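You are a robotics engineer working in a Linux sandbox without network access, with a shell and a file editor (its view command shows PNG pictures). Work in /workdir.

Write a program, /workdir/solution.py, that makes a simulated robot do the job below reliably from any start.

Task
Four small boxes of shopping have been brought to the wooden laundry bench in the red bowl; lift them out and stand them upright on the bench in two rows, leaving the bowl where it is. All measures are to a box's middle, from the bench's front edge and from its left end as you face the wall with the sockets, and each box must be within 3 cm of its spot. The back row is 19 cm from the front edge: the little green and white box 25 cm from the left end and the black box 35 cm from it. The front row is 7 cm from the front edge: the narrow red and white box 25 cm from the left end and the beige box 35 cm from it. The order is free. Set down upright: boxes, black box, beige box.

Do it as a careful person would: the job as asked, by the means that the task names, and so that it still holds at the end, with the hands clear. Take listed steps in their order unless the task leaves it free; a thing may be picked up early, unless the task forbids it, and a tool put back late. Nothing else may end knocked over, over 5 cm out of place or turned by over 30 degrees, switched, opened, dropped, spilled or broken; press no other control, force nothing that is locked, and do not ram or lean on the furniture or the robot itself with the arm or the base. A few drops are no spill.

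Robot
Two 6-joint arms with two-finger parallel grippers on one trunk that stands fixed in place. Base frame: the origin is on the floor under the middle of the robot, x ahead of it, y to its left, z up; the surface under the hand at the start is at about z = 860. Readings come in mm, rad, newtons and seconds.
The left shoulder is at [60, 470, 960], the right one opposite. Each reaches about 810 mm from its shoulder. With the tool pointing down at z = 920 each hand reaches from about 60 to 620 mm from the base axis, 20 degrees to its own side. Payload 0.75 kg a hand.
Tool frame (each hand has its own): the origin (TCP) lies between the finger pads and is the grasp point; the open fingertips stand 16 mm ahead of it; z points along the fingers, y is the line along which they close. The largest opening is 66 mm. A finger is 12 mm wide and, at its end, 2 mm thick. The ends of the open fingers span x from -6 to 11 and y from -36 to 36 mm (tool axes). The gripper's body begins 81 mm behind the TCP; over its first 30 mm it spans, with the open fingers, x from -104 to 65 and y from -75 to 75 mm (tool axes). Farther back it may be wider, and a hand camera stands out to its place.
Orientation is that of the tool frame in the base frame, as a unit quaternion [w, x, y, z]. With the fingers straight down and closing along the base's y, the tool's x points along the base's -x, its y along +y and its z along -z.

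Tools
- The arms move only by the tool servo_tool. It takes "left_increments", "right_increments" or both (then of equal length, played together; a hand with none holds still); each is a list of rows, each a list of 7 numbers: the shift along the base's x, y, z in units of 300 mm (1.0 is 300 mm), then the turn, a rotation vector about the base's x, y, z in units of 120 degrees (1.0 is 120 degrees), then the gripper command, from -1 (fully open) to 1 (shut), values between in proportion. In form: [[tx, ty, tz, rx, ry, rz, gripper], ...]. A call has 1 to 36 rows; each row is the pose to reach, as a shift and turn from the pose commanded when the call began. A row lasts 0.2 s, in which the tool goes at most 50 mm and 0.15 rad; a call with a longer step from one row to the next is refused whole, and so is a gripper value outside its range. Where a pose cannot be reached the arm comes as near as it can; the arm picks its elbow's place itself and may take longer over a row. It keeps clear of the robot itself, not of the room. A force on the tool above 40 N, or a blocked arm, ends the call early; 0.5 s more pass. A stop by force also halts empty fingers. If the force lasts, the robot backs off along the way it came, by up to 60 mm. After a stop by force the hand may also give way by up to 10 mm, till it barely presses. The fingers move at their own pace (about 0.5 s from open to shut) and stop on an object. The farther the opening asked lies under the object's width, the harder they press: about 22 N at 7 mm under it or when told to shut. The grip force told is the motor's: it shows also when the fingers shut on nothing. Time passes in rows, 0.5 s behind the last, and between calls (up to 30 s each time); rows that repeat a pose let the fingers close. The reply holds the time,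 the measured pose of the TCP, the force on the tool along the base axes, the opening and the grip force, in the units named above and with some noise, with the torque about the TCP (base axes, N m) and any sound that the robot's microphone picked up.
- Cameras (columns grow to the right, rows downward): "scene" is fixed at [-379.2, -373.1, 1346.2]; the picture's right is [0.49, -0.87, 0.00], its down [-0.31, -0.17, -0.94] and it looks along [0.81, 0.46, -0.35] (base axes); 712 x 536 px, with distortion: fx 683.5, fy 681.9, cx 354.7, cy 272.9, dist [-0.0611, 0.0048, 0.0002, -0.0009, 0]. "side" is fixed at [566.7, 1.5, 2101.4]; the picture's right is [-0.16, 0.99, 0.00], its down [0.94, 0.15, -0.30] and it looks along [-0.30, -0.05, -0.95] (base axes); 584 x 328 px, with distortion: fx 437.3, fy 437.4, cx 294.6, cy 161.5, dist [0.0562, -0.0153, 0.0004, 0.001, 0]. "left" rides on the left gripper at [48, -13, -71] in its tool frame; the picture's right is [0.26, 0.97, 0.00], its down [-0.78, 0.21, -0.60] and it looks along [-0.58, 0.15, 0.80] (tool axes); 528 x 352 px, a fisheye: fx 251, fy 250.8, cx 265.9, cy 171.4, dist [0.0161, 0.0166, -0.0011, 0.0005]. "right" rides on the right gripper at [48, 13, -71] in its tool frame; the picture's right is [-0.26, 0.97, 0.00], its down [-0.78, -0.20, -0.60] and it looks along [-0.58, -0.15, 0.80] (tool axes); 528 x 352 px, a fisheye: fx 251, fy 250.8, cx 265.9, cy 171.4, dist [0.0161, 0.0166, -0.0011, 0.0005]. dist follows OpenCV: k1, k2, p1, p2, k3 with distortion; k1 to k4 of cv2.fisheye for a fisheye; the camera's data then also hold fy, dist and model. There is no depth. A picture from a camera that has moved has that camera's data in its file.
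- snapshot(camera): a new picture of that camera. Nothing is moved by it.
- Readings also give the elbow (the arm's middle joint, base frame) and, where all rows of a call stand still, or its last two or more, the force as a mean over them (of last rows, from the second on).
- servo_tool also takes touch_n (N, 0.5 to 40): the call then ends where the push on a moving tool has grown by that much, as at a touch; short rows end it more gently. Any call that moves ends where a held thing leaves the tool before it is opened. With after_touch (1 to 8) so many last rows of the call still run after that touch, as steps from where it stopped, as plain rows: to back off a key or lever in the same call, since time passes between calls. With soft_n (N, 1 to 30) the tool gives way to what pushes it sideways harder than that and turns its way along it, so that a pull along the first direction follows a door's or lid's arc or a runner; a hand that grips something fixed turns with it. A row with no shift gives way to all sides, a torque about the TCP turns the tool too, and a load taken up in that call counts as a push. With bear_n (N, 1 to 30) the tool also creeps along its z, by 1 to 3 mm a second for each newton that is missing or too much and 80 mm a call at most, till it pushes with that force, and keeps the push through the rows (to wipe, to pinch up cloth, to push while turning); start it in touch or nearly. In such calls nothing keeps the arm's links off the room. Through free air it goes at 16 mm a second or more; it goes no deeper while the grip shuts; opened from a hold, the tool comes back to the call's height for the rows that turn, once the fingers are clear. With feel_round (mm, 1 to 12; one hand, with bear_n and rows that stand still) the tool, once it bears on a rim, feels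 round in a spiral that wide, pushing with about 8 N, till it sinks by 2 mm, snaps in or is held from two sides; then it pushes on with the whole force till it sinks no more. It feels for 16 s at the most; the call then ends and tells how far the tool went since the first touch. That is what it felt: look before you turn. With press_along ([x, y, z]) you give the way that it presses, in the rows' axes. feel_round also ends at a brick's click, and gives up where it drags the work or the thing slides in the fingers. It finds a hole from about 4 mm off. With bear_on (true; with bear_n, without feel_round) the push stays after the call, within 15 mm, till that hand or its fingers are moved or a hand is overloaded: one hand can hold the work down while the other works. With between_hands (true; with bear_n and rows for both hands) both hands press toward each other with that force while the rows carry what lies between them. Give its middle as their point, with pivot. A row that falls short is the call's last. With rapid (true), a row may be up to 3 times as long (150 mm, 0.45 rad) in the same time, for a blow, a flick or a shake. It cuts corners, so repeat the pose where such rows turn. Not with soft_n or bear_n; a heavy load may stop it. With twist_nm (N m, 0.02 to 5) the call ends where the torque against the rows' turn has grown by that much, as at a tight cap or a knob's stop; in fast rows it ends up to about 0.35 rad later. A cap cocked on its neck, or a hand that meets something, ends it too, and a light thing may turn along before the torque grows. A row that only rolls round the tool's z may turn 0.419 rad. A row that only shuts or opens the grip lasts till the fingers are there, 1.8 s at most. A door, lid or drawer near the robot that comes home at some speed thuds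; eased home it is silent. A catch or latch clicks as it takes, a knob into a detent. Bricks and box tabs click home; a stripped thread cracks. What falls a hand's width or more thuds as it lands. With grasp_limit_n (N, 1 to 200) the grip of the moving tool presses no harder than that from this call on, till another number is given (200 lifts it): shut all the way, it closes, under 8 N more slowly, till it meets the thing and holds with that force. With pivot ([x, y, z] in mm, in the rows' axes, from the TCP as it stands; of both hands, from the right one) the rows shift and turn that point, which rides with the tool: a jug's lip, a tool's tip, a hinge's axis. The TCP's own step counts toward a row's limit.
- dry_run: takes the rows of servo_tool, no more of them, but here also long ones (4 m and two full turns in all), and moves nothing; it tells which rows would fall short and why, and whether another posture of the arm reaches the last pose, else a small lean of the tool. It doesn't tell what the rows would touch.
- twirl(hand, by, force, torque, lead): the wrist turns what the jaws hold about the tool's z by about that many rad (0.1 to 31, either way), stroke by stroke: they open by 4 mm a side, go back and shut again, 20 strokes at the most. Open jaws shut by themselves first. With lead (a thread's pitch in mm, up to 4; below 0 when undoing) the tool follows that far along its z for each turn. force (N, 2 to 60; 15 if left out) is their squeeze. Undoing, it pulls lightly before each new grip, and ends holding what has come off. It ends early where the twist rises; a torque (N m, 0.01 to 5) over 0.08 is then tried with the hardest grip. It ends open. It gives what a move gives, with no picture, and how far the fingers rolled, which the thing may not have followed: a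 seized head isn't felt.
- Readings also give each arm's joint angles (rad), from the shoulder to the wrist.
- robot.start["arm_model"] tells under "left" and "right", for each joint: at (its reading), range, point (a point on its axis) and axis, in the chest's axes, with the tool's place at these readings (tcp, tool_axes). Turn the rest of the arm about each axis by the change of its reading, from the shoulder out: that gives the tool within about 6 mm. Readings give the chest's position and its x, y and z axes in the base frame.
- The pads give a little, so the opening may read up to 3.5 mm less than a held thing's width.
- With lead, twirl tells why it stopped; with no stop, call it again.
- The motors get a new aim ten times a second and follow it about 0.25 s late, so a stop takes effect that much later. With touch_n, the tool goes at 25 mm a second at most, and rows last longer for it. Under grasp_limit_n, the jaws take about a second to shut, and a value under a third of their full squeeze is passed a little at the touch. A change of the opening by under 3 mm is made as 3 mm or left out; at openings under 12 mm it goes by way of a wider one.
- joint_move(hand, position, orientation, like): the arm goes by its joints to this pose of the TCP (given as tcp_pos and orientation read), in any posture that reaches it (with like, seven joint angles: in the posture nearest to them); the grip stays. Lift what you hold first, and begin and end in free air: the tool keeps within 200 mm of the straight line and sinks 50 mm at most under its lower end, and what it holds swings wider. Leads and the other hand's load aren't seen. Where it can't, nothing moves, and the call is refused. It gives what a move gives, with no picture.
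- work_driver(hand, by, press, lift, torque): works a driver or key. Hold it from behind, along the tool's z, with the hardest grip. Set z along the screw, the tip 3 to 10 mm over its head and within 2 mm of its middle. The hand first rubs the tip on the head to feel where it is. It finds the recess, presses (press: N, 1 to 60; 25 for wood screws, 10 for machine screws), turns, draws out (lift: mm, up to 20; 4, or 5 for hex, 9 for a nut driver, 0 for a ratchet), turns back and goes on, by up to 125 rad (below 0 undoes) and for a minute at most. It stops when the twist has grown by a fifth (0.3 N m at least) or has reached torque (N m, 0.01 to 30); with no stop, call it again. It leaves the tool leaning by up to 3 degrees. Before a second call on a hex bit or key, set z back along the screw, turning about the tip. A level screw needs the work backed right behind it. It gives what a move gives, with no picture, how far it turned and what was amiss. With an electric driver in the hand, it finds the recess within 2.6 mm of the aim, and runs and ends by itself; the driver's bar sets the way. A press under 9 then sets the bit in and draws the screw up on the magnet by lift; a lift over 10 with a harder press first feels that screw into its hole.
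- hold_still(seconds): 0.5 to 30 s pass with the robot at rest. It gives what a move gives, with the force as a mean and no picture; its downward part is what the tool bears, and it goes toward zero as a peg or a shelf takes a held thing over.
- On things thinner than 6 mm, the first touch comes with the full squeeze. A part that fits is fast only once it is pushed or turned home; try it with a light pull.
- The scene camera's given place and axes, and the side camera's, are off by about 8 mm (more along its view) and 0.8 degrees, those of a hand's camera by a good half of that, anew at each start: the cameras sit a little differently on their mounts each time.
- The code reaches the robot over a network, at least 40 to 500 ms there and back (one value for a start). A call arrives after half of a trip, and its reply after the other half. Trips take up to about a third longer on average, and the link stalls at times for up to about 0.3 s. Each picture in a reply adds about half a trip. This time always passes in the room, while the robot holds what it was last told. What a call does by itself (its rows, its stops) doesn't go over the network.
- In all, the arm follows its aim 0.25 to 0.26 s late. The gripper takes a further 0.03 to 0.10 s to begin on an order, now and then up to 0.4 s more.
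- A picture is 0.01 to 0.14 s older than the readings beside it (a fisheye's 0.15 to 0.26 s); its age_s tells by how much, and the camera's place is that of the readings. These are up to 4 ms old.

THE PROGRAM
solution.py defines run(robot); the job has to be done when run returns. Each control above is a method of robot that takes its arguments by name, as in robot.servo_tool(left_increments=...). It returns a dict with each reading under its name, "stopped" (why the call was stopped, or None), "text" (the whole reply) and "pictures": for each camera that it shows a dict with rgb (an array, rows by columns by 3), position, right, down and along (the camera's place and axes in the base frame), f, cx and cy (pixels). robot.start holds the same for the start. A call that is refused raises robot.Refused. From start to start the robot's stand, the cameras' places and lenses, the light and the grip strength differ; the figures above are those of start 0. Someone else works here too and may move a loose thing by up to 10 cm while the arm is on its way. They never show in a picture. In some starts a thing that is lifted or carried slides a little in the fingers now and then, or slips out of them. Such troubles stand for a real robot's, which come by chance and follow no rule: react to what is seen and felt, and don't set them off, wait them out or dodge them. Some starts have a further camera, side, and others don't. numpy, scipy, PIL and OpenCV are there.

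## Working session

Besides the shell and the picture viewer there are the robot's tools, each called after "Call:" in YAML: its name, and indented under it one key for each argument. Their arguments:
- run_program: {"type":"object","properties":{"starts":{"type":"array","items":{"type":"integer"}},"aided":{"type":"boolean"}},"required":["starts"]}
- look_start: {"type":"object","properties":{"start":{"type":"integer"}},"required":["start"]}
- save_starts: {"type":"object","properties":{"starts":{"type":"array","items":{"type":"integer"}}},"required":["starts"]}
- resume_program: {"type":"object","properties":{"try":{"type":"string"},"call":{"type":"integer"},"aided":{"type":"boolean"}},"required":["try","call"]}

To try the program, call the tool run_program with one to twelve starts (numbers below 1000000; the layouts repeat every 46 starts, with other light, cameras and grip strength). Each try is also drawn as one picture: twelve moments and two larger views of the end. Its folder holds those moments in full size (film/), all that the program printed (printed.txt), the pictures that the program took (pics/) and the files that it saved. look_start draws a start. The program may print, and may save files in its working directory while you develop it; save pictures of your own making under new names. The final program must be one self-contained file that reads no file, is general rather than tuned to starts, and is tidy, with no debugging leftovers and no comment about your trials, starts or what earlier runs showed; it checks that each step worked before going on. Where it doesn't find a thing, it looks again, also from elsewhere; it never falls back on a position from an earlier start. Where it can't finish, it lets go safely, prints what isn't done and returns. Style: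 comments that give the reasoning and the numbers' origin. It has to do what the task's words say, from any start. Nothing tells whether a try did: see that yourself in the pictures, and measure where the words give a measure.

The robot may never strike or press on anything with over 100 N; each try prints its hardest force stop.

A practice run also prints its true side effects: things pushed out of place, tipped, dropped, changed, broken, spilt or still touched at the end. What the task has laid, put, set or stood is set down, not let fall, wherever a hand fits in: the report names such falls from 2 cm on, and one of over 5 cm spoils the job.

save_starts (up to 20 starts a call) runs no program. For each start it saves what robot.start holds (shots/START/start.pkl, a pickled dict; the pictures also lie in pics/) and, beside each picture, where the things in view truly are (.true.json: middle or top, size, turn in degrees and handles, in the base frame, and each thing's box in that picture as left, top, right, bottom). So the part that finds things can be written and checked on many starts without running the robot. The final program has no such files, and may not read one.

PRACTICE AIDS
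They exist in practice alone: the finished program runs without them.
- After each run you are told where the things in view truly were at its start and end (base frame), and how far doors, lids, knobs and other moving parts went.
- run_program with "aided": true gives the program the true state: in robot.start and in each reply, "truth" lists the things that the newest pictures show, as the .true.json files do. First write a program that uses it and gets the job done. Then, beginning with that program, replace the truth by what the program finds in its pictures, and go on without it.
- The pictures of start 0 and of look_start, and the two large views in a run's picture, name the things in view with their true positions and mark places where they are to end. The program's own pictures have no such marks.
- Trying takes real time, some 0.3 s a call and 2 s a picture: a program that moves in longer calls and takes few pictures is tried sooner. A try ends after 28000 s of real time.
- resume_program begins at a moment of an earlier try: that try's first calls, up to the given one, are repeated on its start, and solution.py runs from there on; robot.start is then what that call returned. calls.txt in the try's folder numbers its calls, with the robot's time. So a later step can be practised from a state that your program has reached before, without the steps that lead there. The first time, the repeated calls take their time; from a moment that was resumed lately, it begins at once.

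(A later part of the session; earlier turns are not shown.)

View /workdir/view/a.png

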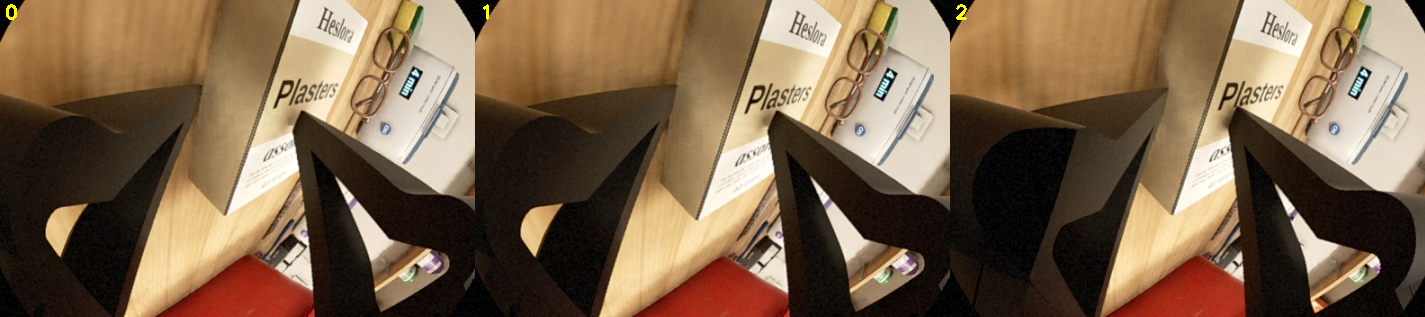

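```bash
cd /workdir; ls; wc -l src/*; cat dev/build.sh; cat src/a_head.py src/b_picture.py src/c_world.py
```

```text
dev
pics
runs
shots
solution.py
src
src_old2
src_old3
src_old4
src_old5
start0
view
  132 src/a_head.py
  185 src/b_picture.py
  200 src/c_world.py
  135 src/d_arm.py
  262 src/e_plan.py
  282 src/f_belief.py
  119 src/g_motion.py
  277 src/h_job.py
 1592 total
#!/bin/bash
cd /workdir
if [ "$1" = final ]; then cat src/*.py > solution.py; else cat src/*.py ${1:+dev/$1.py} dev/logger.py > solution.py; fi
python3 -c "import solution" && wc -l solution.py; rm -rf __pycache__
"""Lift four boxes out of the red bowl and stand them in two rows on the bench.

Neither arm reaches both the bowl and all four spots, so a box goes straight to
its spot where one arm can do that with room to spare, and otherwise by way of a
place on the bench that both arms reach.  Everything is located with the hand
cameras, by fitting the outlines of the boxes, the bowl and the bench to the
pictures; the same fits tell how far each hand truly is from where it is read.
Lengths are in mm; a pose or frame is a 4 x 4 matrix, in the base frame unless said.
"""
import contextlib
import itertools

import cv2
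import numpy as np
from scipy.optimize import least_squares
from scipy.spatial.transform import Rotation

# ---------------------------------------------------------------- the job

# Each box's measured size (through its two labelled faces, across them, height) and
# its spot as the task gives it (from the bench's front edge, from its left end).
# Tall boxes come first, since a short one is hard to reach beside them.
SIZES = {"black": (50, 70, 100), "red": (50, 50, 120),
         "green": (25, 50, 70), "beige": (30, 70, 100)}
SPOTS = {"black": (190, 350), "red": (70, 250),
         "green": (190, 250), "beige": (70, 350)}

BENCH_Z = 860.0          # the surface under the hands, from the robot's description
BENCH_FREE = 285.0       # oddments lie on the bench from this far behind its edge
BOWL_FLOOR_Z = BENCH_Z + 4.0
RIM_Z = BENCH_Z + 150.0
# The bowl (360 x 320 x 150) is a rectangle with these half sides, grown outward
# by the first number of each pair at the height given by the second.
BOWL_CORE = np.array([95.0, 75.0])
BOWL_WALL = np.array([[45, BENCH_Z + 2], [69, RIM_Z - 3], [82, RIM_Z - 4], [82, RIM_Z - 14]])
RIM_OUT, RIM_ROLL = 77.0, 8.0    # the rolled rim: its middle's offset and its radius

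OPEN = 66.0              # the gripper's largest opening


# ---------------------------------------------------------------- geometry

def turn(vector):
    """The matrix of a rotation vector, or of each of a stack."""
    flat = np.reshape(vector, (-1, 3))
    return Rotation.from_rotvec(flat).as_matrix().reshape(np.shape(vector) + (3,))


def turn_of(matrix):
    return Rotation.from_matrix(matrix).as_rotvec()


def pose(place=(0, 0, 0), axes=np.eye(3)):
    """One pose, or a stack of them where place or axes are stacks."""
    place, axes = np.asarray(place, float), np.asarray(axes, float)
    result = np.zeros(np.broadcast_shapes(place.shape[:-1], axes.shape[:-2]) + (4, 4))
    result[..., :3, :3], result[..., :3, 3], result[..., 3, 3] = axes, place, 1
    return result


def yawed(angle):
    return turn(np.multiply.outer(angle, [0, 0, 1.0]))


def inverse(frame):
    return np.linalg.inv(frame)


def carry(frames, points):
    """Points given in a frame (or in each of a stack of frames), in the base frame."""
    return points @ np.swapaxes(frames[..., :3, :3], -1, -2) + frames[..., None, :3, 3]


def displaced(frame, twist):
    """The frame shifted and turned about its origin by a twist (six numbers, base axes)."""
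    return pose(frame[..., :3, 3] + twist[..., :3], turn(twist[..., 3:]) @ frame[..., :3, :3])


def twist_to(target, frame):
    """The twist that displaces frame to target."""
    spin = turn_of(target[..., :3, :3] @ np.swapaxes(frame[..., :3, :3], -1, -2))
    return np.concatenate([target[..., :3, 3] - frame[..., :3, 3], spin], axis=-1)


def apart(one, other, lever=0.0):
    """The distance between poses; a turn counts as the way that a lever's end goes."""
    if lever:
        return np.linalg.norm(twist_to(one, other) * np.repeat([1, lever], 3), axis=-1)
    return np.linalg.norm(one[..., :3, 3] - other[..., :3, 3], axis=-1)


def raised(frame, height):
    return pose(np.multiply.outer(height, [0, 0, 1])) @ frame


def backed(tool, distance):
    """The tool drawn back along its fingers."""
    return tool @ pose((0, 0, -distance))


def hand_axes(yaw, lean):
    """Fingers down and closing along y, leant toward the camera's side, then yawed."""
    return yawed(yaw) @ turn([0, -lean, 0]) @ np.diag([-1.0, 1, -1])


def squared(frame, direction):
    """The frame turned about its origin, the shortest way, till an axis lies along direction."""
    parts = np.asarray(direction) @ frame[:3, :3]
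    axis = np.argmax(np.abs(parts))
    spin = Rotation.align_vectors(direction, frame[:3, axis] * np.sign(parts[axis]))[0]
    return pose(frame[:3, 3], spin.as_matrix() @ frame[:3, :3])


def between(frames, step=12.0, step_turn=0.07):
    """Closely spaced poses along straight lines from each frame to the next."""
    path = [frames[0][None]]
    for a, b in zip(frames, frames[1:]):
        twist = twist_to(b, a)
        count = int(max(apart(a, b) / step, np.linalg.norm(twist[3:]) / step_turn)) + 1
        path.append(displaced(a, np.arange(1, count + 1)[:, None] / count * twist))
    return np.concatenate(path)


def grid(*ranges):
    """All combinations of the ranges' values, one to a row."""
    return np.stack(np.meshgrid(*ranges, indexing="ij"), axis=-1).reshape(-1, len(ranges))


def rounded_distance(points, half):
    """Signed distance of points from a centred rectangle or cuboid."""
    over = np.abs(points) - half
    return np.linalg.norm(np.maximum(over, 0), axis=-1) + np.minimum(over.max(axis=-1), 0)


# ---------------------------------------------------------------- pictures

class Outline:
    """Sample points on a thing's edges, with the edges' directions, in its own frame.

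    An edge is its two ends, and optionally two normals: it shows only to an eye on the
    outer side of one of them.  With a hue (weights of log red, green and blue) the edges
    run anticlockwise and count only where that hue is stronger inside than outside.
    """

    def __init__(self, edges, spacing, hue=None):
        points, tangents, faces, number = [], [], [], []
        for k, (a, b, *normals) in enumerate(edges):
            a, b = np.asarray(a, float), np.asarray(b, float)
            length = np.linalg.norm(b - a)
            count = max(round(length / spacing), 1)
            points += [a + (b - a) * (i + 0.5) / count for i in range(count)]
            tangents += [(b - a) / length] * count
            faces += [normals or np.zeros((2, 3))] * count
            number += [k] * count
        self.points, self.tangents = np.array(points), np.array(tangents)
        self.faces, self.edge, self.hue = np.array(faces, float), np.array(number), hue

    def facing(self, frames):
        """How fully each point shows, from 0 to 1; frames are in the camera's frame.

        Edges seen end-on and faces seen edge-on count little, or their points would
        all gather on one line of the picture.
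        """
        sight = inverse(frames)[..., None, :3, 3] - self.points
        sight /= np.linalg.norm(sight, axis=-1, keepdims=True)
        turned = np.einsum("...ni,nki->...nk", sight, self.faces).max(axis=-1)
        return np.clip(turned / 0.15, 0, 1) * np.linalg.norm(np.cross(sight, self.tangents), axis=-1)


def sample(image, pixels):
    """The image's values at pixels (..., 2), interpolated; zero outside it."""
    flat = pixels.reshape(-1, 2).astype(np.float32)
    block = np.resize(flat, (len(flat) // 1024 + 1, 1024, 2))     # remap takes no long rows
    values = cv2.remap(image, block, None, cv2.INTER_LINEAR).reshape(-1, *image.shape[2:])
    return values[:len(flat)].reshape(pixels.shape[:-1] + image.shape[2:])


class Picture:
    """A hand camera's picture, prepared for fitting outlines to it."""

    def __init__(self, data):
        self.focal = np.array([data["f"], data["fy"]])
        self.centre = np.array([data["cx"], data["cy"]])
        self.bend = np.r_[data["dist"][::-1], 1]
        self.read_pose = pose(data["position"], Rotation.from_matrix(
            np.c_[data["right"], data["down"], data["along"]]).as_matrix())
        # In logarithms a step in colour counts alike in light and in shade; the added
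        # 20 keeps the grain of the darkest parts from counting as edges.
        self.log = np.log(cv2.GaussianBlur(data["rgb"].astype(np.float32), (0, 0), 0.7) + 20)
        self.gradients = {}
        # The part that shows the room; the fisheye's image circle cuts off the corners.
        self.free = np.zeros(self.log.shape[:2], np.float32)
        cv2.circle(self.free, tuple(self.centre.astype(int)), int(0.52 * self.log.shape[1]), 1, -1)
        self.free[[0, 1, -2, -1]] = self.free[:, [0, 1, -2, -1]] = 0

    def project(self, points):
        """Pixels of points given in the camera's frame (OpenCV's fisheye model)."""
        off_axis = np.maximum(np.hypot(points[..., 0], points[..., 1]), 1e-6)
        angle = np.minimum(np.arctan2(off_axis, points[..., 2]), 1.6)
        scale = angle * np.polyval(self.bend, angle ** 2) / off_axis
        return self.centre + self.focal * points[..., :2] * scale[..., None]

    def trace(self, frames, outline):
        """The outline's pixels and the unit normals of its edges there."""
        pixels = self.project(carry(frames, outline.points))
        step = self.project(carry(frames, outline.points + outline.tangents)) - pixels
        length = np.linalg.norm(step, axis=-1, keepdims=True)
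        return pixels, step[..., ::-1] * [1, -1] / np.maximum(length, 1e-6)

    def strength(self, pixels, normals, blur, hue):
        """From 0 to 1: how plainly an edge with that normal runs through each pixel."""
        if blur not in self.gradients:
            # Scaled so that the slope at a blurred step equals the step's height.
            smooth = cv2.GaussianBlur(self.log, (0, 0), blur) * 2.5 * (blur + 0.5)
            self.gradients[blur] = np.gradient(smooth, axis=(1, 0))
        dx, dy = (sample(slope, pixels) for slope in self.gradients[blur])
        nx, ny = normals[..., :1].astype(np.float32), normals[..., 1:].astype(np.float32)
        across, along = dx * nx + dy * ny, dy * nx - dx * ny
        if hue is None:
            across, along = np.linalg.norm(across, axis=-1), np.linalg.norm(along, axis=-1)
        else:
            across, along = across @ hue, np.abs(along @ hue)
        # What changes along the edge as well is print or grain, and is taken off.
        step = np.maximum(across - 1.5 * along, 0)
        return step / (step + 0.2)           # a step by a fifth counts half

    def edge_offsets(self, pixels, normals, outline, span):
        """For each pixel, how far along its normal the nearest plain edge lies, and how plain."""
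        shifts = np.arange(-span, span + 0.1, 0.25)
        probes = pixels[:, None] + shifts[:, None] * normals[:, None]
        profile = self.strength(probes, normals[:, None], 0.7, outline.hue)
        # Neighbours on one edge are pooled, which leaves long straight edges standing.
        index = np.arange(len(pixels))
        pool = (outline.edge[:, None] == outline.edge) & (np.abs(index[:, None] - index) <= 1)
        profile = pool @ profile / pool.sum(axis=1, keepdims=True)
        best = np.argmax(profile, axis=1)
        return shifts[best], profile[index, best] * (np.abs(shifts[best]) < span)

    def likeness(self, points, colours):
        """What share of the points (in the camera's frame) has one of the colours; 0.5 if none shows.

        A colour is three ranges: of log red/green, log green/blue and log brightness.
        """
        pixels = self.project(points)
        red, green, blue = np.moveaxis(sample(self.log, pixels), -1, 0)
        values = np.stack([red - green, green - blue, np.maximum(red, green)], axis=-1)[..., None, :]
        low, high = np.moveaxis(colours, -1, 0)
        beyond = np.maximum(low - values, values - high) / [0.12, 0.12, 0.3]
        liked, free = np.clip(1 - beyond, 0, 1).prod(axis=-1).max(axis=-1), sample(self.free, pixels)
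        return ((free * liked).sum(axis=-1) + 0.5) / (free.sum(axis=-1) + 1)


CHANCE = 0.25            # about the edge strength that a misplaced outline gathers


def support(picture, outline, frames, shown, blur, par=CHANCE):
    """How well the shown points of an outline lie on edges, for each frame."""
    pixels, normals = picture.trace(frames, outline)
    gain = picture.strength(pixels, normals, blur, outline.hue) - par
    return (shown * sample(picture.free, pixels) * gain).sum(axis=-1)


class Overlay:
    """An outline laid over a picture; shown tells how fully each of its points shows.

    frames_at maps deviations, each with a standard spread of one, to the outline's frame
    in the camera's frame.
    """

    def __init__(self, picture, outline, shown, frames_at):
        self.picture, self.outline, self.shown, self.frames_at = picture, outline, shown, frames_at

    def support(self, deviations, blur):
        return support(self.picture, self.outline, self.frames_at(deviations), self.shown, blur)

    def snap(self, deviations, span):
        """Pair the points with the edges that lie within span pixels of them."""
        self.pixels, self.normals = self.picture.trace(self.frames_at(deviations), self.outline)
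        self.offsets, plain = self.picture.edge_offsets(self.pixels, self.normals, self.outline, span)
        self.used = self.shown * (sample(self.picture.free, self.pixels) > 0.99)
        # Each is taken as good to only 2 px: neighbours share the errors of shape and lens.
        self.weights = self.used * plain * (plain > CHANCE) / 2

    def misses(self, deviations):
        pixels = self.picture.project(carry(self.frames_at(deviations), self.outline.points))
        miss = ((pixels - self.pixels) * self.normals).sum(axis=1) - self.offsets
        return self.weights * miss / (1 + miss ** 2) ** 0.25


class Fit:
    """The so many deviations at which the overlays lie best on their pictures' edges."""

    def __init__(self, count, *overlays):
        # First by trials drawn round the best so far, ever closer, as the pictures sharpen.
        draw = np.random.default_rng(0)
        best, cover = np.zeros(count), 1.5 * np.eye(count)
        for blur in (5, 5, 3, 3, 2, 2, 1):
            trials = draw.multivariate_normal(best, cover, 200)
            trials[0] = best
            merit = sum(overlay.support(trials, blur) for overlay in overlays)
            ranked = trials[np.argsort(0.25 * np.square(trials).sum(axis=1) - merit)[:20]]
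            best = ranked[0]
            cover = 0.15 * cover + 0.85 * (ranked - best).T @ (ranked - best) / len(ranked)
        # Then by least squares to the edges nearby.
        for span in (4, 2):
            for overlay in overlays:
                overlay.snap(best, span)
            result = least_squares(lambda u: np.hstack([u, *(one.misses(u) for one in overlays)]),
                                   best, method="lm", max_nfev=60)
            best = result.x
        self.deviations, self.cover = best, inverse(result.jac.T @ result.jac)
        self.frame = overlays[0].frames_at(best)
        self.points = sum(overlay.used.sum() for overlay in overlays)
        self.quality = CHANCE + sum(one.support(best, 1) for one in overlays) / max(self.points, 3)

    def merit(self, par=CHANCE):
        return (self.quality - par) * self.points


# ---------------------------------------------------------------- the things

# Each thing's colour (see Picture.likeness), wide enough for gloss and any colour cast.
COLOURS = {"bench": ((0.05, 0.45), (0.2, 0.6), (4.2, 6)),
           "bowl": ((0.6, 1.6), (-0.05, 0.3), (3.7, 6)),
           "black": ((-0.05, 0.28), (-0.05, 0.2), (0, 4.8)),
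           "red": ((0.45, 1.5), (-0.05, 0.25), (4.8, 6)),
           "green": ((-0.7, -0.08), (0.28, 1.0), (4.0, 6)),
           "beige": ((-0.03, 0.22), (0.06, 0.32), (5.0, 6)),
           "label": ((-0.08, 0.22), (-0.05, 0.25), (4.9, 6))}
# Each label's coloured band: its height over the box's middle, in parts of the box's height,
# and weights of log red, green and blue that tell it from the label's white by about 1.
BANDS = {"black": (0.22, (0, -0.8, 0)), "red": (-0.45, (0, -0.8, 0)),
         "green": (-0.3, (-0.8, 0, 0)), "beige": (0.22, (0, 3, -3))}

# A box stands upright or on its head, or lies on a labelled face or on one of its sides.
UPRIGHT, HEADLONG = np.eye(3)[None], np.diag([1.0, -1, -1])[None]
LYING = turn(np.pi / 2 * np.array([[0, 1, 0], [1, 0, 0], [0, -1, 0], [-1, 0, 0]]))


class Thing:
    frame = None         # None while it is not known where the thing is
    doubted = False      # a picture did not show it at its frame, so it has to be found anew
    telling = 24         # so many points of its outline have to show to raise a doubt

    def __str__(self):
        return f"the {self.name}" + " box" * (self.name in SIZES)

    def wanted(self):
        return self.frame is None or self.doubted

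    def colours(self, _frame):
        """Points on the thing, and the colours that they may have."""
        return self.patch, [COLOURS[self.name]]


class Bench(Thing):
    """Its frame is at the front left corner, with x toward the wall and y to the left."""
    name, telling = "bench", np.inf      # it cannot be moved
    patch = grid((20, 100, 180), (-20, -100, -180), [0])     # points that have its colour

    def outline(self, _eye):
        # Wood is yellower and lighter than what lies round it.  From outside, the top's
        # side faces show as well, so each edge is used only from over the bench.
        # As measured, the edges show about 3 mm farther out than they are.
        inward_x, inward_y = (1, 0, 0), (0, -1, 0)
        front = [((-3, -y, 0), (-3, -y - 90, 0), inward_x, inward_x) for y in range(0, 630, 90)]
        end = [((x + 90, 2, 0), (x, 2, 0), inward_y, inward_y) for x in range(0, 360, 90)]
        return Outline(front + end, 12, hue=(2.0, 0.0, -1.3))

    def guesses(self, _world):
        """Any corner that a robot standing about square to the bench has in reach."""
        x, y, yaw = grid(range(130, 290, 10), range(150, 700, 10), np.radians(range(-12, 13, 4))).T
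        return pose(np.c_[x, y, np.full(len(x), BENCH_Z)], yawed(yaw))


class Bowl(Thing):
    """Its frame is on the bench under its middle, with x along its longer side."""
    name, telling = "bowl", 36
    patch = np.array([[x, y, 135] for x, y in grid((-150, 0, 150), (-130, 0, 130)) if x or y])

    def outline(self, eye):
        """The outer contour of the rolled rim, seen from eye (in the bowl's frame)."""
        ring, faces = [], []
        for quarter, corner in enumerate([(1, 1), (-1, 1), (-1, -1), (1, -1)]):
            for angle in np.linspace(0, np.pi / 2, 7) + quarter * np.pi / 2:
                outward = np.array([np.cos(angle), np.sin(angle), 0])
                middle = np.r_[BOWL_CORE * corner, RIM_Z - BENCH_Z - RIM_ROLL] + RIM_OUT * outward
                # The sight line grazes the roll where the roll's normal is square to it.
                sight = middle - eye
                normal = np.array([0, 0, sight @ outward]) - sight[2] * outward
                ring.append(middle + RIM_ROLL * normal / np.linalg.norm(normal))
                # From outside the wall's slope, the rim lies red on red before the wall.
                faces.append([0, 0, 0.2] - outward)
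        return Outline(zip(ring, ring[1:] + ring[:1], faces, faces), 14, hue=(1.0, -1.0, 0.0))

    def guesses(self, _world):
        x, y, yaw = grid(range(250, 500, 14), range(-560, 160, 14), np.radians(range(-90, 90, 15))).T
        return pose(np.c_[x, y, np.full(len(x), BENCH_Z)], yawed(yaw))

    def offset(self, points):
        """How far outside the core rectangle the points lie."""
        return rounded_distance(carry(inverse(self.frame), points)[..., :2], BOWL_CORE)


class Box(Thing):
    """Its frame is at its middle, with the axes in the order of its size and z to its top."""
    set_down = False     # a hand has set it where it is, rather than lost it there
    # Nine points that make a square grid when seen along any axis.
    patch = np.array([[x, y, (x + y + 1) % 3 - 1] for x, y in grid((-1, 0, 1), (-1, 0, 1))]) / 3

    def __init__(self, name):
        self.name, self.size = name, np.array(SIZES[name], float)
        edges = []
        for axis, one, two in itertools.product(range(3), (-1, 1), (-1, 1)):
            along, first, second = np.roll(np.eye(3), -axis, axis=0) * [[1], [one], [two]]
            middle, half = (first + second) * self.size / 2, along * self.size / 2
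            edges.append((middle - half, middle + half, first, second))
        self.edges = Outline(edges, 7)

    def outline(self, _eye):
        return self.edges

    def colours(self, frame):
        up = frame[2, :3].round()
        labels = [COLOURS["label"]] * bool(up[0])
        return np.where(up, up / 2, self.patch) * self.size, [COLOURS[self.name], *labels]

    def guesses(self, world, attitude=UPRIGHT[0]):
        """Places on the bowl's floor and on the bench round it."""
        x, y = grid(range(10, 340, 6), range(-900, 0, 6)).T
        places = carry(world.bench.frame, np.c_[x, y, np.full(len(x), self.height(attitude) / 2)])
        offset = world.bowl.offset(places)
        places[offset < 45, 2] += BOWL_FLOOR_Z - BENCH_Z
        places = places[(offset < 40) | (offset > 70)]
        return pose(places[:, None], yawed(np.radians(range(-90, 90, 15))) @ attitude).reshape(-1, 4, 4)

    def height(self, frames):
        """Its extent in the vertical."""
        return np.abs(frames[..., 2, :3]) @ self.size

    def upright(self):
        return self.frame[2, 2] > 0.9

    def balls(self):
        """Small spheres (x, y, z, radius) along its outline."""
        spots = grid((-1, 0, 1), (-1, 0, 1), (-1, -0.5, 0, 0.5, 1))
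        spots = spots[spots[:, :2].any(axis=1)] * (self.size / 2 - 4)
        return np.c_[spots, np.full(len(spots), 5)]


class World:
    """What is known of the bench, the bowl and the boxes."""

    def __init__(self):
        self.bench, self.bowl = Bench(), Bowl()
        self.boxes = [Box(name) for name in SIZES]
        self.things = [self.bowl, self.bench, *self.boxes]

    def known_boxes(self, without=None):
        return [box for box in self.boxes if box.frame is not None and box is not without]

    def spots(self, box):
        """The box on its spot, with the one labelled face to the front or the other."""
        back, along = SPOTS[box.name]
        return self.bench.frame @ pose((back, -along, box.size[2] / 2), yawed(np.array([0, np.pi])))

    def ground(self, points):
        """The height of what each point is over: the bowl's floor or the bench."""
        return np.where(self.bowl.offset(points) < BOWL_WALL[1, 0], BOWL_FLOOR_Z, BENCH_Z)

    def settled(self, box, frame):
        """The box at rest on its lowest face, straight under the frame."""
        rest = squared(frame, [0, 0, 1])
        rest[2, 3] = self.ground(rest[None, :3, 3])[0] + box.height(rest) / 2
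        return rest

    def room(self, points, without=None, floor=True):
        """Distance from each point to the nearest thing that must not be touched."""
        flat = points.reshape(-1, 3)
        section = np.c_[self.bowl.offset(flat), flat[:, 2]]
        gaps = []
        for a, b in zip(BOWL_WALL, BOWL_WALL[1:]):
            part = np.clip((section - a) @ (b - a) / np.sum((b - a) ** 2), 0, 1)
            gaps.append(np.linalg.norm(section - a - part[:, None] * (b - a), axis=1) - 3)
        x, y, z = carry(inverse(self.bench.frame), flat).T
        gaps.append(np.maximum(BENCH_FREE - x, z - 55))     # comb, watch, glasses: under 55 mm
        gaps.append(480 - x)                                # the appliances at the wall
        gaps.append(np.maximum(-x, 210 - 0.4 * x - y))      # the door beyond the left end
        if floor:
            gaps.append(flat[:, 2] - BOWL_FLOOR_Z)
        for box in self.known_boxes(without):
            gaps.append(rounded_distance(carry(inverse(box.frame), flat), box.size / 2))
        return np.min(gaps, axis=0).reshape(points.shape[:-1])

    def box_room(self, box, frames):
        """The box's own clearance at each of the frames."""
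        balls = box.balls()
        return (self.room(carry(frames, balls[:, :3]), box, floor=False) - balls[:, 3]).min(axis=-1)

    def in_sight(self, eye, points, without):
        """Which points neither the bowl's wall nor a box hides from eye."""
        seen = np.ones(points.shape[:-1], bool)
        rays = eye - points
        if self.bowl.frame is not None and without is not self.bowl:
            # From the point up to the rim's height, a free ray stays on one side of the wall.
            climb = np.clip((RIM_Z - points[..., 2]) / np.maximum(rays[..., 2], 1), 0, 1)
            probes = points + np.multiply.outer([0, 0.35, 0.7, 1], climb[..., None] * rays)
            wall = np.interp(probes[..., 2], BOWL_WALL[:2, 1], BOWL_WALL[:2, 0])
            side = self.bowl.offset(probes) - wall
            seen &= (side.max(axis=0) < 0) | ((side.min(axis=0) > 0) & (side[-1] > 20))
        for box in self.known_boxes(without):
            start = carry(inverse(box.frame), points)
            along = rays @ box.frame[:3, :3] + 1e-9
            hits = np.array([(sign * (box.size / 2 + 2) - start) / along for sign in (-1, 1)])
            entry, leave = hits.min(axis=0).max(axis=-1), hits.max(axis=0).min(axis=-1)
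            seen &= (entry > leave) | (leave < 0) | (entry > 1)
        return seen
```

```bash
cd /workdir; cat src/d_arm.py src/e_plan.py
```

```text
# ---------------------------------------------------------------- the arms' build

SPARE_REACH = 20.0       # so far short of straight, the elbow still has 30 degrees of bend


class Linkage:
    """An arm's kinematics and bulk, from robot.start["arm_model"]."""

    def __init__(self, side, start):
        model = start["arm_model"][side]
        self.side = side
        self.limits = np.array(model["range"])
        self.shoulder, elbow, wrist = np.add(model["point"], start["chest position"])[[1, 3, 5]]
        self.upper = np.linalg.norm(elbow - self.shoulder)
        self.fore = np.linalg.norm(wrist - elbow)
        self.hand = np.linalg.norm(np.add(model["tcp"], start["chest position"]) - wrist)
        self.reach = self.upper + self.fore - SPARE_REACH

    def stretch(self, tools):
        """The vector from the shoulder to the wrist."""
        return tools[..., :3, 3] - self.hand * tools[..., :3, 2] - self.shoulder

    def leant_in(self, tools, spare=SPARE_REACH):
        """The poses, with the wrist swung toward the shoulder as far as the reach demands."""
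        line, fingers = tools[..., :3, 3] - self.shoulder, tools[..., :3, 2]
        length = np.linalg.norm(line, axis=-1)
        reach = self.upper + self.fore - spare
        allowed = (length ** 2 + self.hand ** 2 - reach ** 2) / (2 * length * self.hand)
        angle = np.arccos((fingers * line).sum(axis=-1) / length)
        excess = np.maximum(angle - np.arccos(np.clip(allowed, -1, 1)), 0)
        spin = np.cross(fingers, line) * (excess / length / np.sin(angle))[..., None]
        return pose(tools[..., :3, 3], turn(spin) @ tools[..., :3, :3])

    def posture(self, tools):
        """Wrist and elbow places (elbow up), and the wrist's three joint angles."""
        stretch = self.stretch(tools)
        length = np.linalg.norm(stretch, axis=-1)
        heading = np.arctan2(stretch[:, 1], stretch[:, 0])
        opening = (self.upper ** 2 + length ** 2 - self.fore ** 2) / (2 * self.upper * length)
        rise = np.arcsin(stretch[:, 2] / length) + np.arccos(np.clip(opening, -1, 1))
        elbow = self.upper * np.c_[np.cos(rise) * np.cos(heading),
                                   np.cos(rise) * np.sin(heading), np.sin(rise)]
        along = stretch - elbow
        along /= np.linalg.norm(along, axis=1, keepdims=True)
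        across = np.c_[-np.sin(heading), np.cos(heading), 0 * heading]
        local = np.stack([np.cross(across, along), across, along], axis=1) @ tools[:, :3, :3]
        joints = np.c_[np.arctan2(local[:, 1, 2], local[:, 0, 2]),
                       np.arccos(np.clip(local[:, 2, 2], -1, 1)),
                       np.arctan2(local[:, 2, 1], -local[:, 2, 0])]
        return stretch + self.shoulder, elbow + self.shoulder, joints

    def joint_twists(self, tool):
        """The tool's twist for a radian of each joint, one to a column."""
        wrist, elbow, _ = (part[0] for part in self.posture(tool[None]))
        across, along = np.cross([0, 0, 1], wrist - self.shoulder), wrist - elbow
        axes = np.array([[0, 0, 1], across, across, along, np.cross(along, tool[:3, 2]), tool[:3, 2]])
        axes /= np.linalg.norm(axes, axis=1, keepdims=True)
        points = np.array([self.shoulder, self.shoulder, elbow, wrist, wrist, wrist])
        return np.c_[np.cross(axes, tool[:3, 3] - points), axes].T

    def reaches(self, tools):
        """Whether each pose is in reach, with the wrist away from its stops and from straight."""
        length = np.linalg.norm(self.stretch(tools), axis=-1)
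        roll, pitch, spin = self.posture(tools)[2].T
        return ((length < self.reach + 0.1) & (length > 230) & (np.abs(roll) < 1.5)
                & (pitch > 0.45) & (pitch < self.limits[5, 1] - 0.1)
                & (np.abs(spin) < self.limits[6, 1] - 0.25))

    def body_balls(self):
        """Spheres (x, y, z, radius; tool frame) that fill the gripper's body.

        They span what the robot's description gives: the rail, 150 mm long and 81 mm
        behind the TCP, the camera out to x = 65 and the block opposite it to x = -104.
        """
        rail = [[x, y, -97, 17] for y, xs in ((0, (-24, 16)), (30, (-20, 14)), (60, (-10, 8)))
                for x in xs]
        mirrored = np.array(rail + [[-85, 8, -114, 23]])
        camera = [50, 13 if self.side == "right" else -13, -75, 15]
        middle = [camera, [-50, 0, -122, 18], [0, 0, -130, 30], [0, 0, -165, 34], [0, 0, -200, 45]]
        return np.unique(np.vstack([mirrored, mirrored * [1, -1, 1, 1], middle]), axis=0)

    def room(self, world, tools, opening, box=None):
        """The clearance of the arm at each pose; the fingers may be at the given box."""
        body, fingers = self.body_balls(), finger_balls(opening)
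        wrist, elbow, _ = self.posture(tools)
        # The forearm is about 70 mm thick; the upper arm stands over the robot's own table.
        part = np.array([0.2, 0.4, 0.6, 0.8, 1.0])[:, None]
        links = wrist[:, None] + part * (elbow - wrist)[:, None]
        tips = carry(tools, fingers[:, :3])
        # Heights are known best, and a fingertip that brushes the bench does no harm.
        over_ground = 3 * (tips[..., 2] - fingers[:, 3] - world.ground(tools[:, None, :3, 3]))
        return np.min([(world.room(carry(tools, body[:, :3])) - body[:, 3]).min(axis=1),
                       (world.room(tips, box, floor=False) - fingers[:, 3]).min(axis=1),
                       over_ground.min(axis=1),
                       (world.room(links) - 36).min(axis=1)], axis=0)


# Corners of a finger (tool frame; y counts outward from the pad's face), triangulated
# from the hand cameras: the two of the tip, the inner one of the root, the outer edge's end.
TIP_NEAR, TIP_FAR = np.array([7.6, 0.2, 16.8]), np.array([-1.5, 0, 15.6])
ROOT, OUTER = np.array([-26, 6.6, -52]), np.array([19.2, 28, -42])
KNUCKLE = [[25, 4, -40], [26, 27, -40], [19, 6, -75], [19, 30, -75], [-22, 10, -72], [-22, 30, -72]]


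def on_fingers(points, opening):
    """The given points of a finger, on the one finger and on the other."""
    return [(np.asarray(points) + [0, opening / 2, 0]) * [1, sign, 1] for sign in (1, -1)]


def finger_balls(opening):
    """Spheres that fill the fingers, which widen from the tip to 50 x 25 mm at the root."""
    centres = [[3, 0, 10], [2, 3, -5], [-5, 7, -22], [7, 9, -22], [-12, 14, -45], [12, 15, -42],
               [-8, 17, -64], [6, 17, -64]]
    return np.c_[np.vstack(on_fingers(centres, opening)), [6, 9, 9, 10, 13, 14, 15, 15] * 2]


def finger_outline(opening):
    lines = [[TIP_NEAR, TIP_FAR], [TIP_FAR, TIP_FAR + 0.8 * (ROOT - TIP_FAR)],
             [TIP_NEAR + [0, 1, 0], TIP_NEAR + 0.6 * (OUTER - TIP_NEAR)]]
    return Outline(np.concatenate(on_fingers(lines, opening)), 2.5)


def mask_fingers(picture, tool, opening):
    """Strike the fingers from the picture's free part; tool is in the camera's frame."""
    blade, root = [TIP_NEAR, TIP_FAR, ROOT, OUTER, [19, 5, -42]], [ROOT, *KNUCKLE]
    covered = np.zeros(picture.free.shape, np.uint8)
    part = np.linspace(0, 1, 6)[:, None]
    for corners in on_fingers(blade, opening) + on_fingers(root, opening):
        # Straight edges bend in a fisheye, so each is followed point by point.
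        points = np.vstack([a + part * (b - a) for a, b in itertools.combinations(corners, 2)])
        pixels = picture.project(carry(tool, points)).round().astype(np.int32)
        cv2.fillConvexPoly(covered, cv2.convexHull(pixels), 1)
    picture.free[cv2.dilate(covered, np.ones((7, 7))) > 0] = 0


# ---------------------------------------------------------------- planning

AMPLE_ROOM = 22.0        # more clearance than this is no better: the arm's errors are smaller
LEAST_ROOM = 6.0         # no move is made with less
TRAVEL_Z = RIM_Z + 55    # the TCP's height for an empty hand, well over the rim
SAG = 20.0               # how much lower than planned a box may hang from an outstretched arm
BACK_OFF = 75.0          # a hand comes and goes along its fingers over this length


class Transfer:
    """One arm takes a box by one grip (the tool's pose in the box's frame) and sets it down.

    Its merit is its clearance, less penalties that count a poor grip as so many mm of it.
    """

    def __init__(self, linkage, grip, opening, penalty, place, merit):
        self.linkage, self.grip, self.opening, self.penalty = linkage, grip, opening, penalty
        self.place, self.merit = place, merit


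def holds_for(box, frame):
    """Places for the TCP in a box that rests at frame: (place in the box's frame, penalty)."""
    up, height = frame[2, :3], box.height(frame)
    if abs(up[2]) > 0.7:
        # The pads stay above the box's middle, so that it hangs straight; deep grips hold best.
        return [((0, 0, np.sign(up[2]) * (box.size[2] / 2 - depth)), max(35 - depth, 0) ** 2 / 40)
                for depth in np.array([0.15, 0.26, 0.37]) * box.size[2]]
    # A lying box is best taken toward its top end, with the fingertips clear of the ground.
    return [(up * max(0.08 * height, 20 - height / 2) + [0, 0, part * box.size[2]], penalty)
            for part, penalty in ((0.2, 0), (0, 3), (-0.25, 5), (0.35, 5))]


def grips_for(box, frame):
    """Ways to pinch a box that rests at frame: (tool in the box's frame, opening, penalty)."""
    # To give a box a quarter turn, the hand leans one way to take it and the other to leave it.
    leans = range(-15, 45, 5) if frame[2, 2] > 0.9 else range(-60, 65, 10)
    for axis, sign in itertools.product((0, 1), (1, -1)):
        closing = sign * frame[:3, axis]
        if box.size[axis] > OPEN - 12 or abs(closing[2]) > 0.6:
            continue
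        for lean, (place, penalty) in itertools.product(leans, holds_for(box, frame)):
            axes = hand_axes(np.arctan2(-closing[0], closing[1]), np.radians(lean))
            axes = Rotation.align_vectors(closing, axes[:, 1])[0].as_matrix() @ axes
            # A slight lean shows the camera two faces; a narrow side leaves the fingers more play.
            penalty += (lean - 15) ** 2 * 0.005 + (box.size[axis] - box.size[0]) * 0.12
            yield pose(place, frame[:3, :3].T @ axes), min(OPEN, box.size[axis] + 26), penalty


def way_out(linkage, tools):
    """For each pose at a box, the path of the open hand from it up to the travelling height."""
    clear = backed(tools, BACK_OFF)
    rise = np.maximum(TRAVEL_Z - clear[..., 2, 3], 0)
    path = [backed(tools, distance) for distance in np.linspace(0, BACK_OFF, 4)]
    path += [raised(clear, part * rise) for part in (0.2, 0.4, 0.6, 0.8, 1)]
    return linkage.leant_in(np.array(path))


@contextlib.contextmanager
def supposing(box, frame):
    """For a while, take the box to be at this frame, or nowhere."""
    kept, box.frame = box.frame, frame
    try:
        yield
    finally:
        box.frame = kept


def way_across(world, linkage, box, grip, start, place):
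    """The lowest clear path that carries a box from start to place, and its clearance."""
    best = None, -np.inf
    for lift in (45, 80, 115, 145, 170, 195):
        level = BENCH_Z + lift + max(box.height(start), box.height(place)) / 2
        frames = between([start, raised(start, max(level - start[2, 3], 0)),
                          raised(place, level - place[2, 3]), place])
        tools = linkage.leant_in(frames @ grip)
        if not linkage.reaches(tools).all():
            continue
        frames = tools @ inverse(grip)
        load = np.minimum(world.box_room(box, frames), world.box_room(box, raised(frames, -SAG)))
        # A box may start out close to a neighbour or the bowl's wall; while it goes
        # straight up it only has to come no closer.
        rising = np.linalg.norm(frames[:, :2, 3] - start[:2, 3], axis=1) < 3
        load[rising & (load > min(load[0], 2) - 3)] = AMPLE_ROOM
        with supposing(box, None):
            room = min(load.min(), linkage.room(world, tools, box.size[0]).min())
        if room > best[1] + 1:
            best = tools, room
        if room >= AMPLE_ROOM:
            break
    return best


def coming_room(world, linkage, box, tools, opening):
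    """The clearance of an open hand that comes to each pose at a box; -inf if too little."""
    # A nearly straight arm is less sure of its place: count that as lost room.
    room = 10 + (linkage.reach - np.linalg.norm(linkage.stretch(tools), axis=1)) / 2
    room = np.minimum(room, AMPLE_ROOM) * linkage.reaches(tools) * (tools[:, 2, 2] < -0.4)
    fit = np.flatnonzero(room >= LEAST_ROOM)
    for poses in way_out(linkage, tools[fit]) if len(fit) else ():
        still = room[fit] >= LEAST_ROOM
        if still.any():
            found = linkage.room(world, poses[still], opening, box) * linkage.reaches(poses[still])
            room[fit[still]] = np.minimum(room[fit[still]], found)
    return np.where(room >= LEAST_ROOM, room, -np.inf)


def merits(world, linkage, box, start, places):
    """The grips that fit at start, and the merit of each for going to each of the places."""
    grips, table = [], []
    spin = np.linalg.norm(twist_to(places, start)[:, 3:], axis=1)
    for grip, opening, penalty in grips_for(box, start):
        with supposing(box, start):
            taking = coming_room(world, linkage, box, start[None] @ grip, opening)[0]
        if np.isfinite(taking):
            with supposing(box, None):
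                setting = coming_room(world, linkage, box, places @ grip, opening)
            grips.append((grip, opening, penalty))
            flatness = 25 * (1 + (places @ grip)[:, 2, 2]) ** 2      # a flat hand sags the most
            table.append(np.minimum(taking, setting) - penalty - spin - flatness)
    return grips, np.reshape(table, (len(grips), len(places)))


def whole_room(world, box, transfer):
    """The least clearance of a transfer: coming, carrying and going."""
    linkage = transfer.linkage
    rooms = [AMPLE_ROOM, way_across(world, linkage, box, transfer.grip, box.frame, transfer.place)[1]]
    for frame in (box.frame, transfer.place):
        path = way_out(linkage, frame @ transfer.grip)
        with supposing(box, frame):
            rooms += list(linkage.room(world, path, transfer.opening, box) * linkage.reaches(path))
    return min(rooms)


def best_transfer(world, linkages, box, places, onward=None):
    """The best transfer to one of the places, if any; onward is the merit of going on from each."""
    if onward is not None:
        places, onward = places[np.isfinite(onward)], onward[np.isfinite(onward)]
    best, bar = None, -np.inf
    for linkage in linkages if len(places) else ():
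        grips, table = merits(world, linkage, box, box.frame, places)
        if onward is not None:
            table = 0.8 * np.minimum(table, onward) + 0.2 * np.maximum(table, onward)
        # The table knows only a transfer's two ends: follow up its best entries in full.
        tried = []
        for row, column in zip(*np.unravel_index(np.argsort(-table, axis=None), table.shape)):
            transfer = Transfer(linkage, *grips[row], places[column], table[row, column])
            if transfer.merit <= bar or len(tried) >= 10:
                break
            if onward is not None and sum(apart(transfer.place, other) < 20 for other in tried) >= 2:
                continue
            tried.append(transfer.place)
            room = whole_room(world, box, transfer)
            transfer.merit = min(transfer.merit, room - transfer.penalty)
            if room < LEAST_ROOM or transfer.merit <= bar:
                continue
            if onward is not None and transfer.place[2, 2] > 0.9:
                with supposing(box, transfer.place):
                    second = best_transfer(world, linkages, box, world.spots(box))
                transfer.merit = min(transfer.merit, second.merit + 2 if second else -np.inf)
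            if transfer.merit > bar:
                best, bar = transfer, transfer.merit + 0.5
    return best


def free_places(world, linkages, box, attitudes, step):
    """Free places on the bench that the arms may reach, every so many mm and degrees."""
    x, y, yaw = grid(range(45, 240, step), range(-800, -45, step), range(-180, 180, step)).T
    frames = pose(np.c_[x, y, 0 * x], yawed(np.radians(yaw)) @ attitudes[:, None]).reshape(-1, 4, 4)
    margins = frames[:, :2, 3] * [1, -1] - np.abs(frames[:, :2, :3]) @ box.size / 2
    frames = frames[margins.min(axis=1) > 10]        # from the front edge and the left end
    places = raised(world.bench.frame @ frames, box.height(frames) / 2)
    for linkage in linkages:
        span = np.linalg.norm(places[:, :2, 3] - linkage.shoulder[:2], axis=1)
        places = places[span < linkage.reach + linkage.hand / 2]
    places = places[world.bowl.offset(places[:, :3, 3]) > 100]
    return places[world.box_room(box, places) > AMPLE_ROOM]


def plan_standing(world, linkages, box, places):
    """The best transfer that stands the box at one of the places, to go on from there."""
    # A transfer fits as well backward, so the second one is rated from the spot.
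    onward = np.vstack([merits(world, linkage, box, spot, places)[1]
                        for linkage in linkages for spot in world.spots(box)])
    return best_transfer(world, linkages, box, places, onward.max(axis=0, initial=-np.inf))


def plan_laying(world, linkages, box, attitudes):
    """The best transfer that leaves a fallen box where a hand has the room to turn it over."""
    places, onward = [], []
    for attitude in attitudes:
        places.append(free_places(world, linkages[:1], box, attitude[None], 30))
        # That hand leans by 40 or 50 degrees over the end that is up, or is to come up.
        end = -1 if attitude[2, 2] < -0.9 else 1
        rooms = [coming_room(world, linkages[0], box, places[-1] @ grip, opening)
                 for grip, opening, _ in grips_for(box, pose(axes=attitude))
                 if -0.8 < end * grip[2, 2] < -0.6 and end * grip[2, 3] > 1]
        onward.append(np.max([np.full(len(places[-1]), -np.inf), *rooms], axis=0))
    return best_transfer(world, linkages, box, np.concatenate(places), np.concatenate(onward))


def plan(world, linkages, box):
    """The next transfer for a box; None if there is no safe one."""
    best = best_transfer(world, linkages, box, world.spots(box))
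    if box.upright():
        # It may be handed from arm to arm.
        detours = [(plan_standing, free_places(world, linkages, box, UPRIGHT, 15))]
    else:
        # The bench is bare only on the left arm's side.
        detours = [(plan_standing, free_places(world, linkages[:1], box, UPRIGHT, 30)),
                   (plan_laying, LYING)] + [(plan_laying, HEADLONG)] * bool(box.frame[2, 2] < -0.7)
    for planner, options in detours:
        if not best or best.merit < (8 if box.upright() else -8):
            other = planner(world, linkages, box, options)
            # A further grip is worth its own risk only for clearly more merit.
            if other and (not best or other.merit > best.merit + 4):
                best = other
    return best


def plan_clearing(world, linkages, hemmed):
    """A box that is in the way of another, and a transfer that sets it aside at the left end."""
    def aside(frames):
        return (inverse(world.bench.frame) @ frames)[..., 1, 3] > -150

    others = [box for box in world.known_boxes(hemmed) if box.upright() and not aside(box.frame)
              and world.ground(box.frame[None, :3, 3])[0] == BENCH_Z]
    with contextlib.ExitStack() as stack:
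        for box in others:
            stack.enter_context(supposing(box, None))
        if not others or not plan(world, linkages, hemmed):
            return None
    for box in sorted(others, key=lambda box: apart(box.frame, hemmed.frame)):
        places = free_places(world, linkages[:1], box, UPRIGHT, 30)
        places = places[aside(places) & (apart(places, hemmed.frame) > 120)]
        if transfer := plan_standing(world, linkages, box, places):
            return box, transfer
    return None


def next_move(world, linkages, waiting):
    """One of the waiting boxes, or one in its way, and a safe transfer for it."""
    # Fallen boxes need the most room, so they come first.
    for box in sorted(waiting, key=Box.upright):
        if transfer := plan(world, linkages, box):
            return box, transfer
        if move := plan_clearing(world, linkages, box):
            world.boxes.sort(key=lambda other: other is move[0])     # it goes back last
            return move
    return None


def plan_landing(world, linkage, box, grip, start, place):
    """Where to set down a box that has swung in the fingers: at place, near it, or lying."""
    places = np.concatenate([place[None], free_places(world, [linkage], box, UPRIGHT, 15),
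                             free_places(world, [linkage], box, LYING, 30)])
    costs = np.sqrt(apart(places, place, 60)) + 5 * (1 - places[:, 2, 2])
    table = coming_room(world, linkage, box, places @ grip, OPEN) - costs
    rated = ((way_across(world, linkage, box, grip, start, places[k])[1], k)
             for k in np.argsort(-table)[:20] if np.isfinite(table[k]))
    return next((places[k] for room, k in rated if room >= LEAST_ROOM), place)
```

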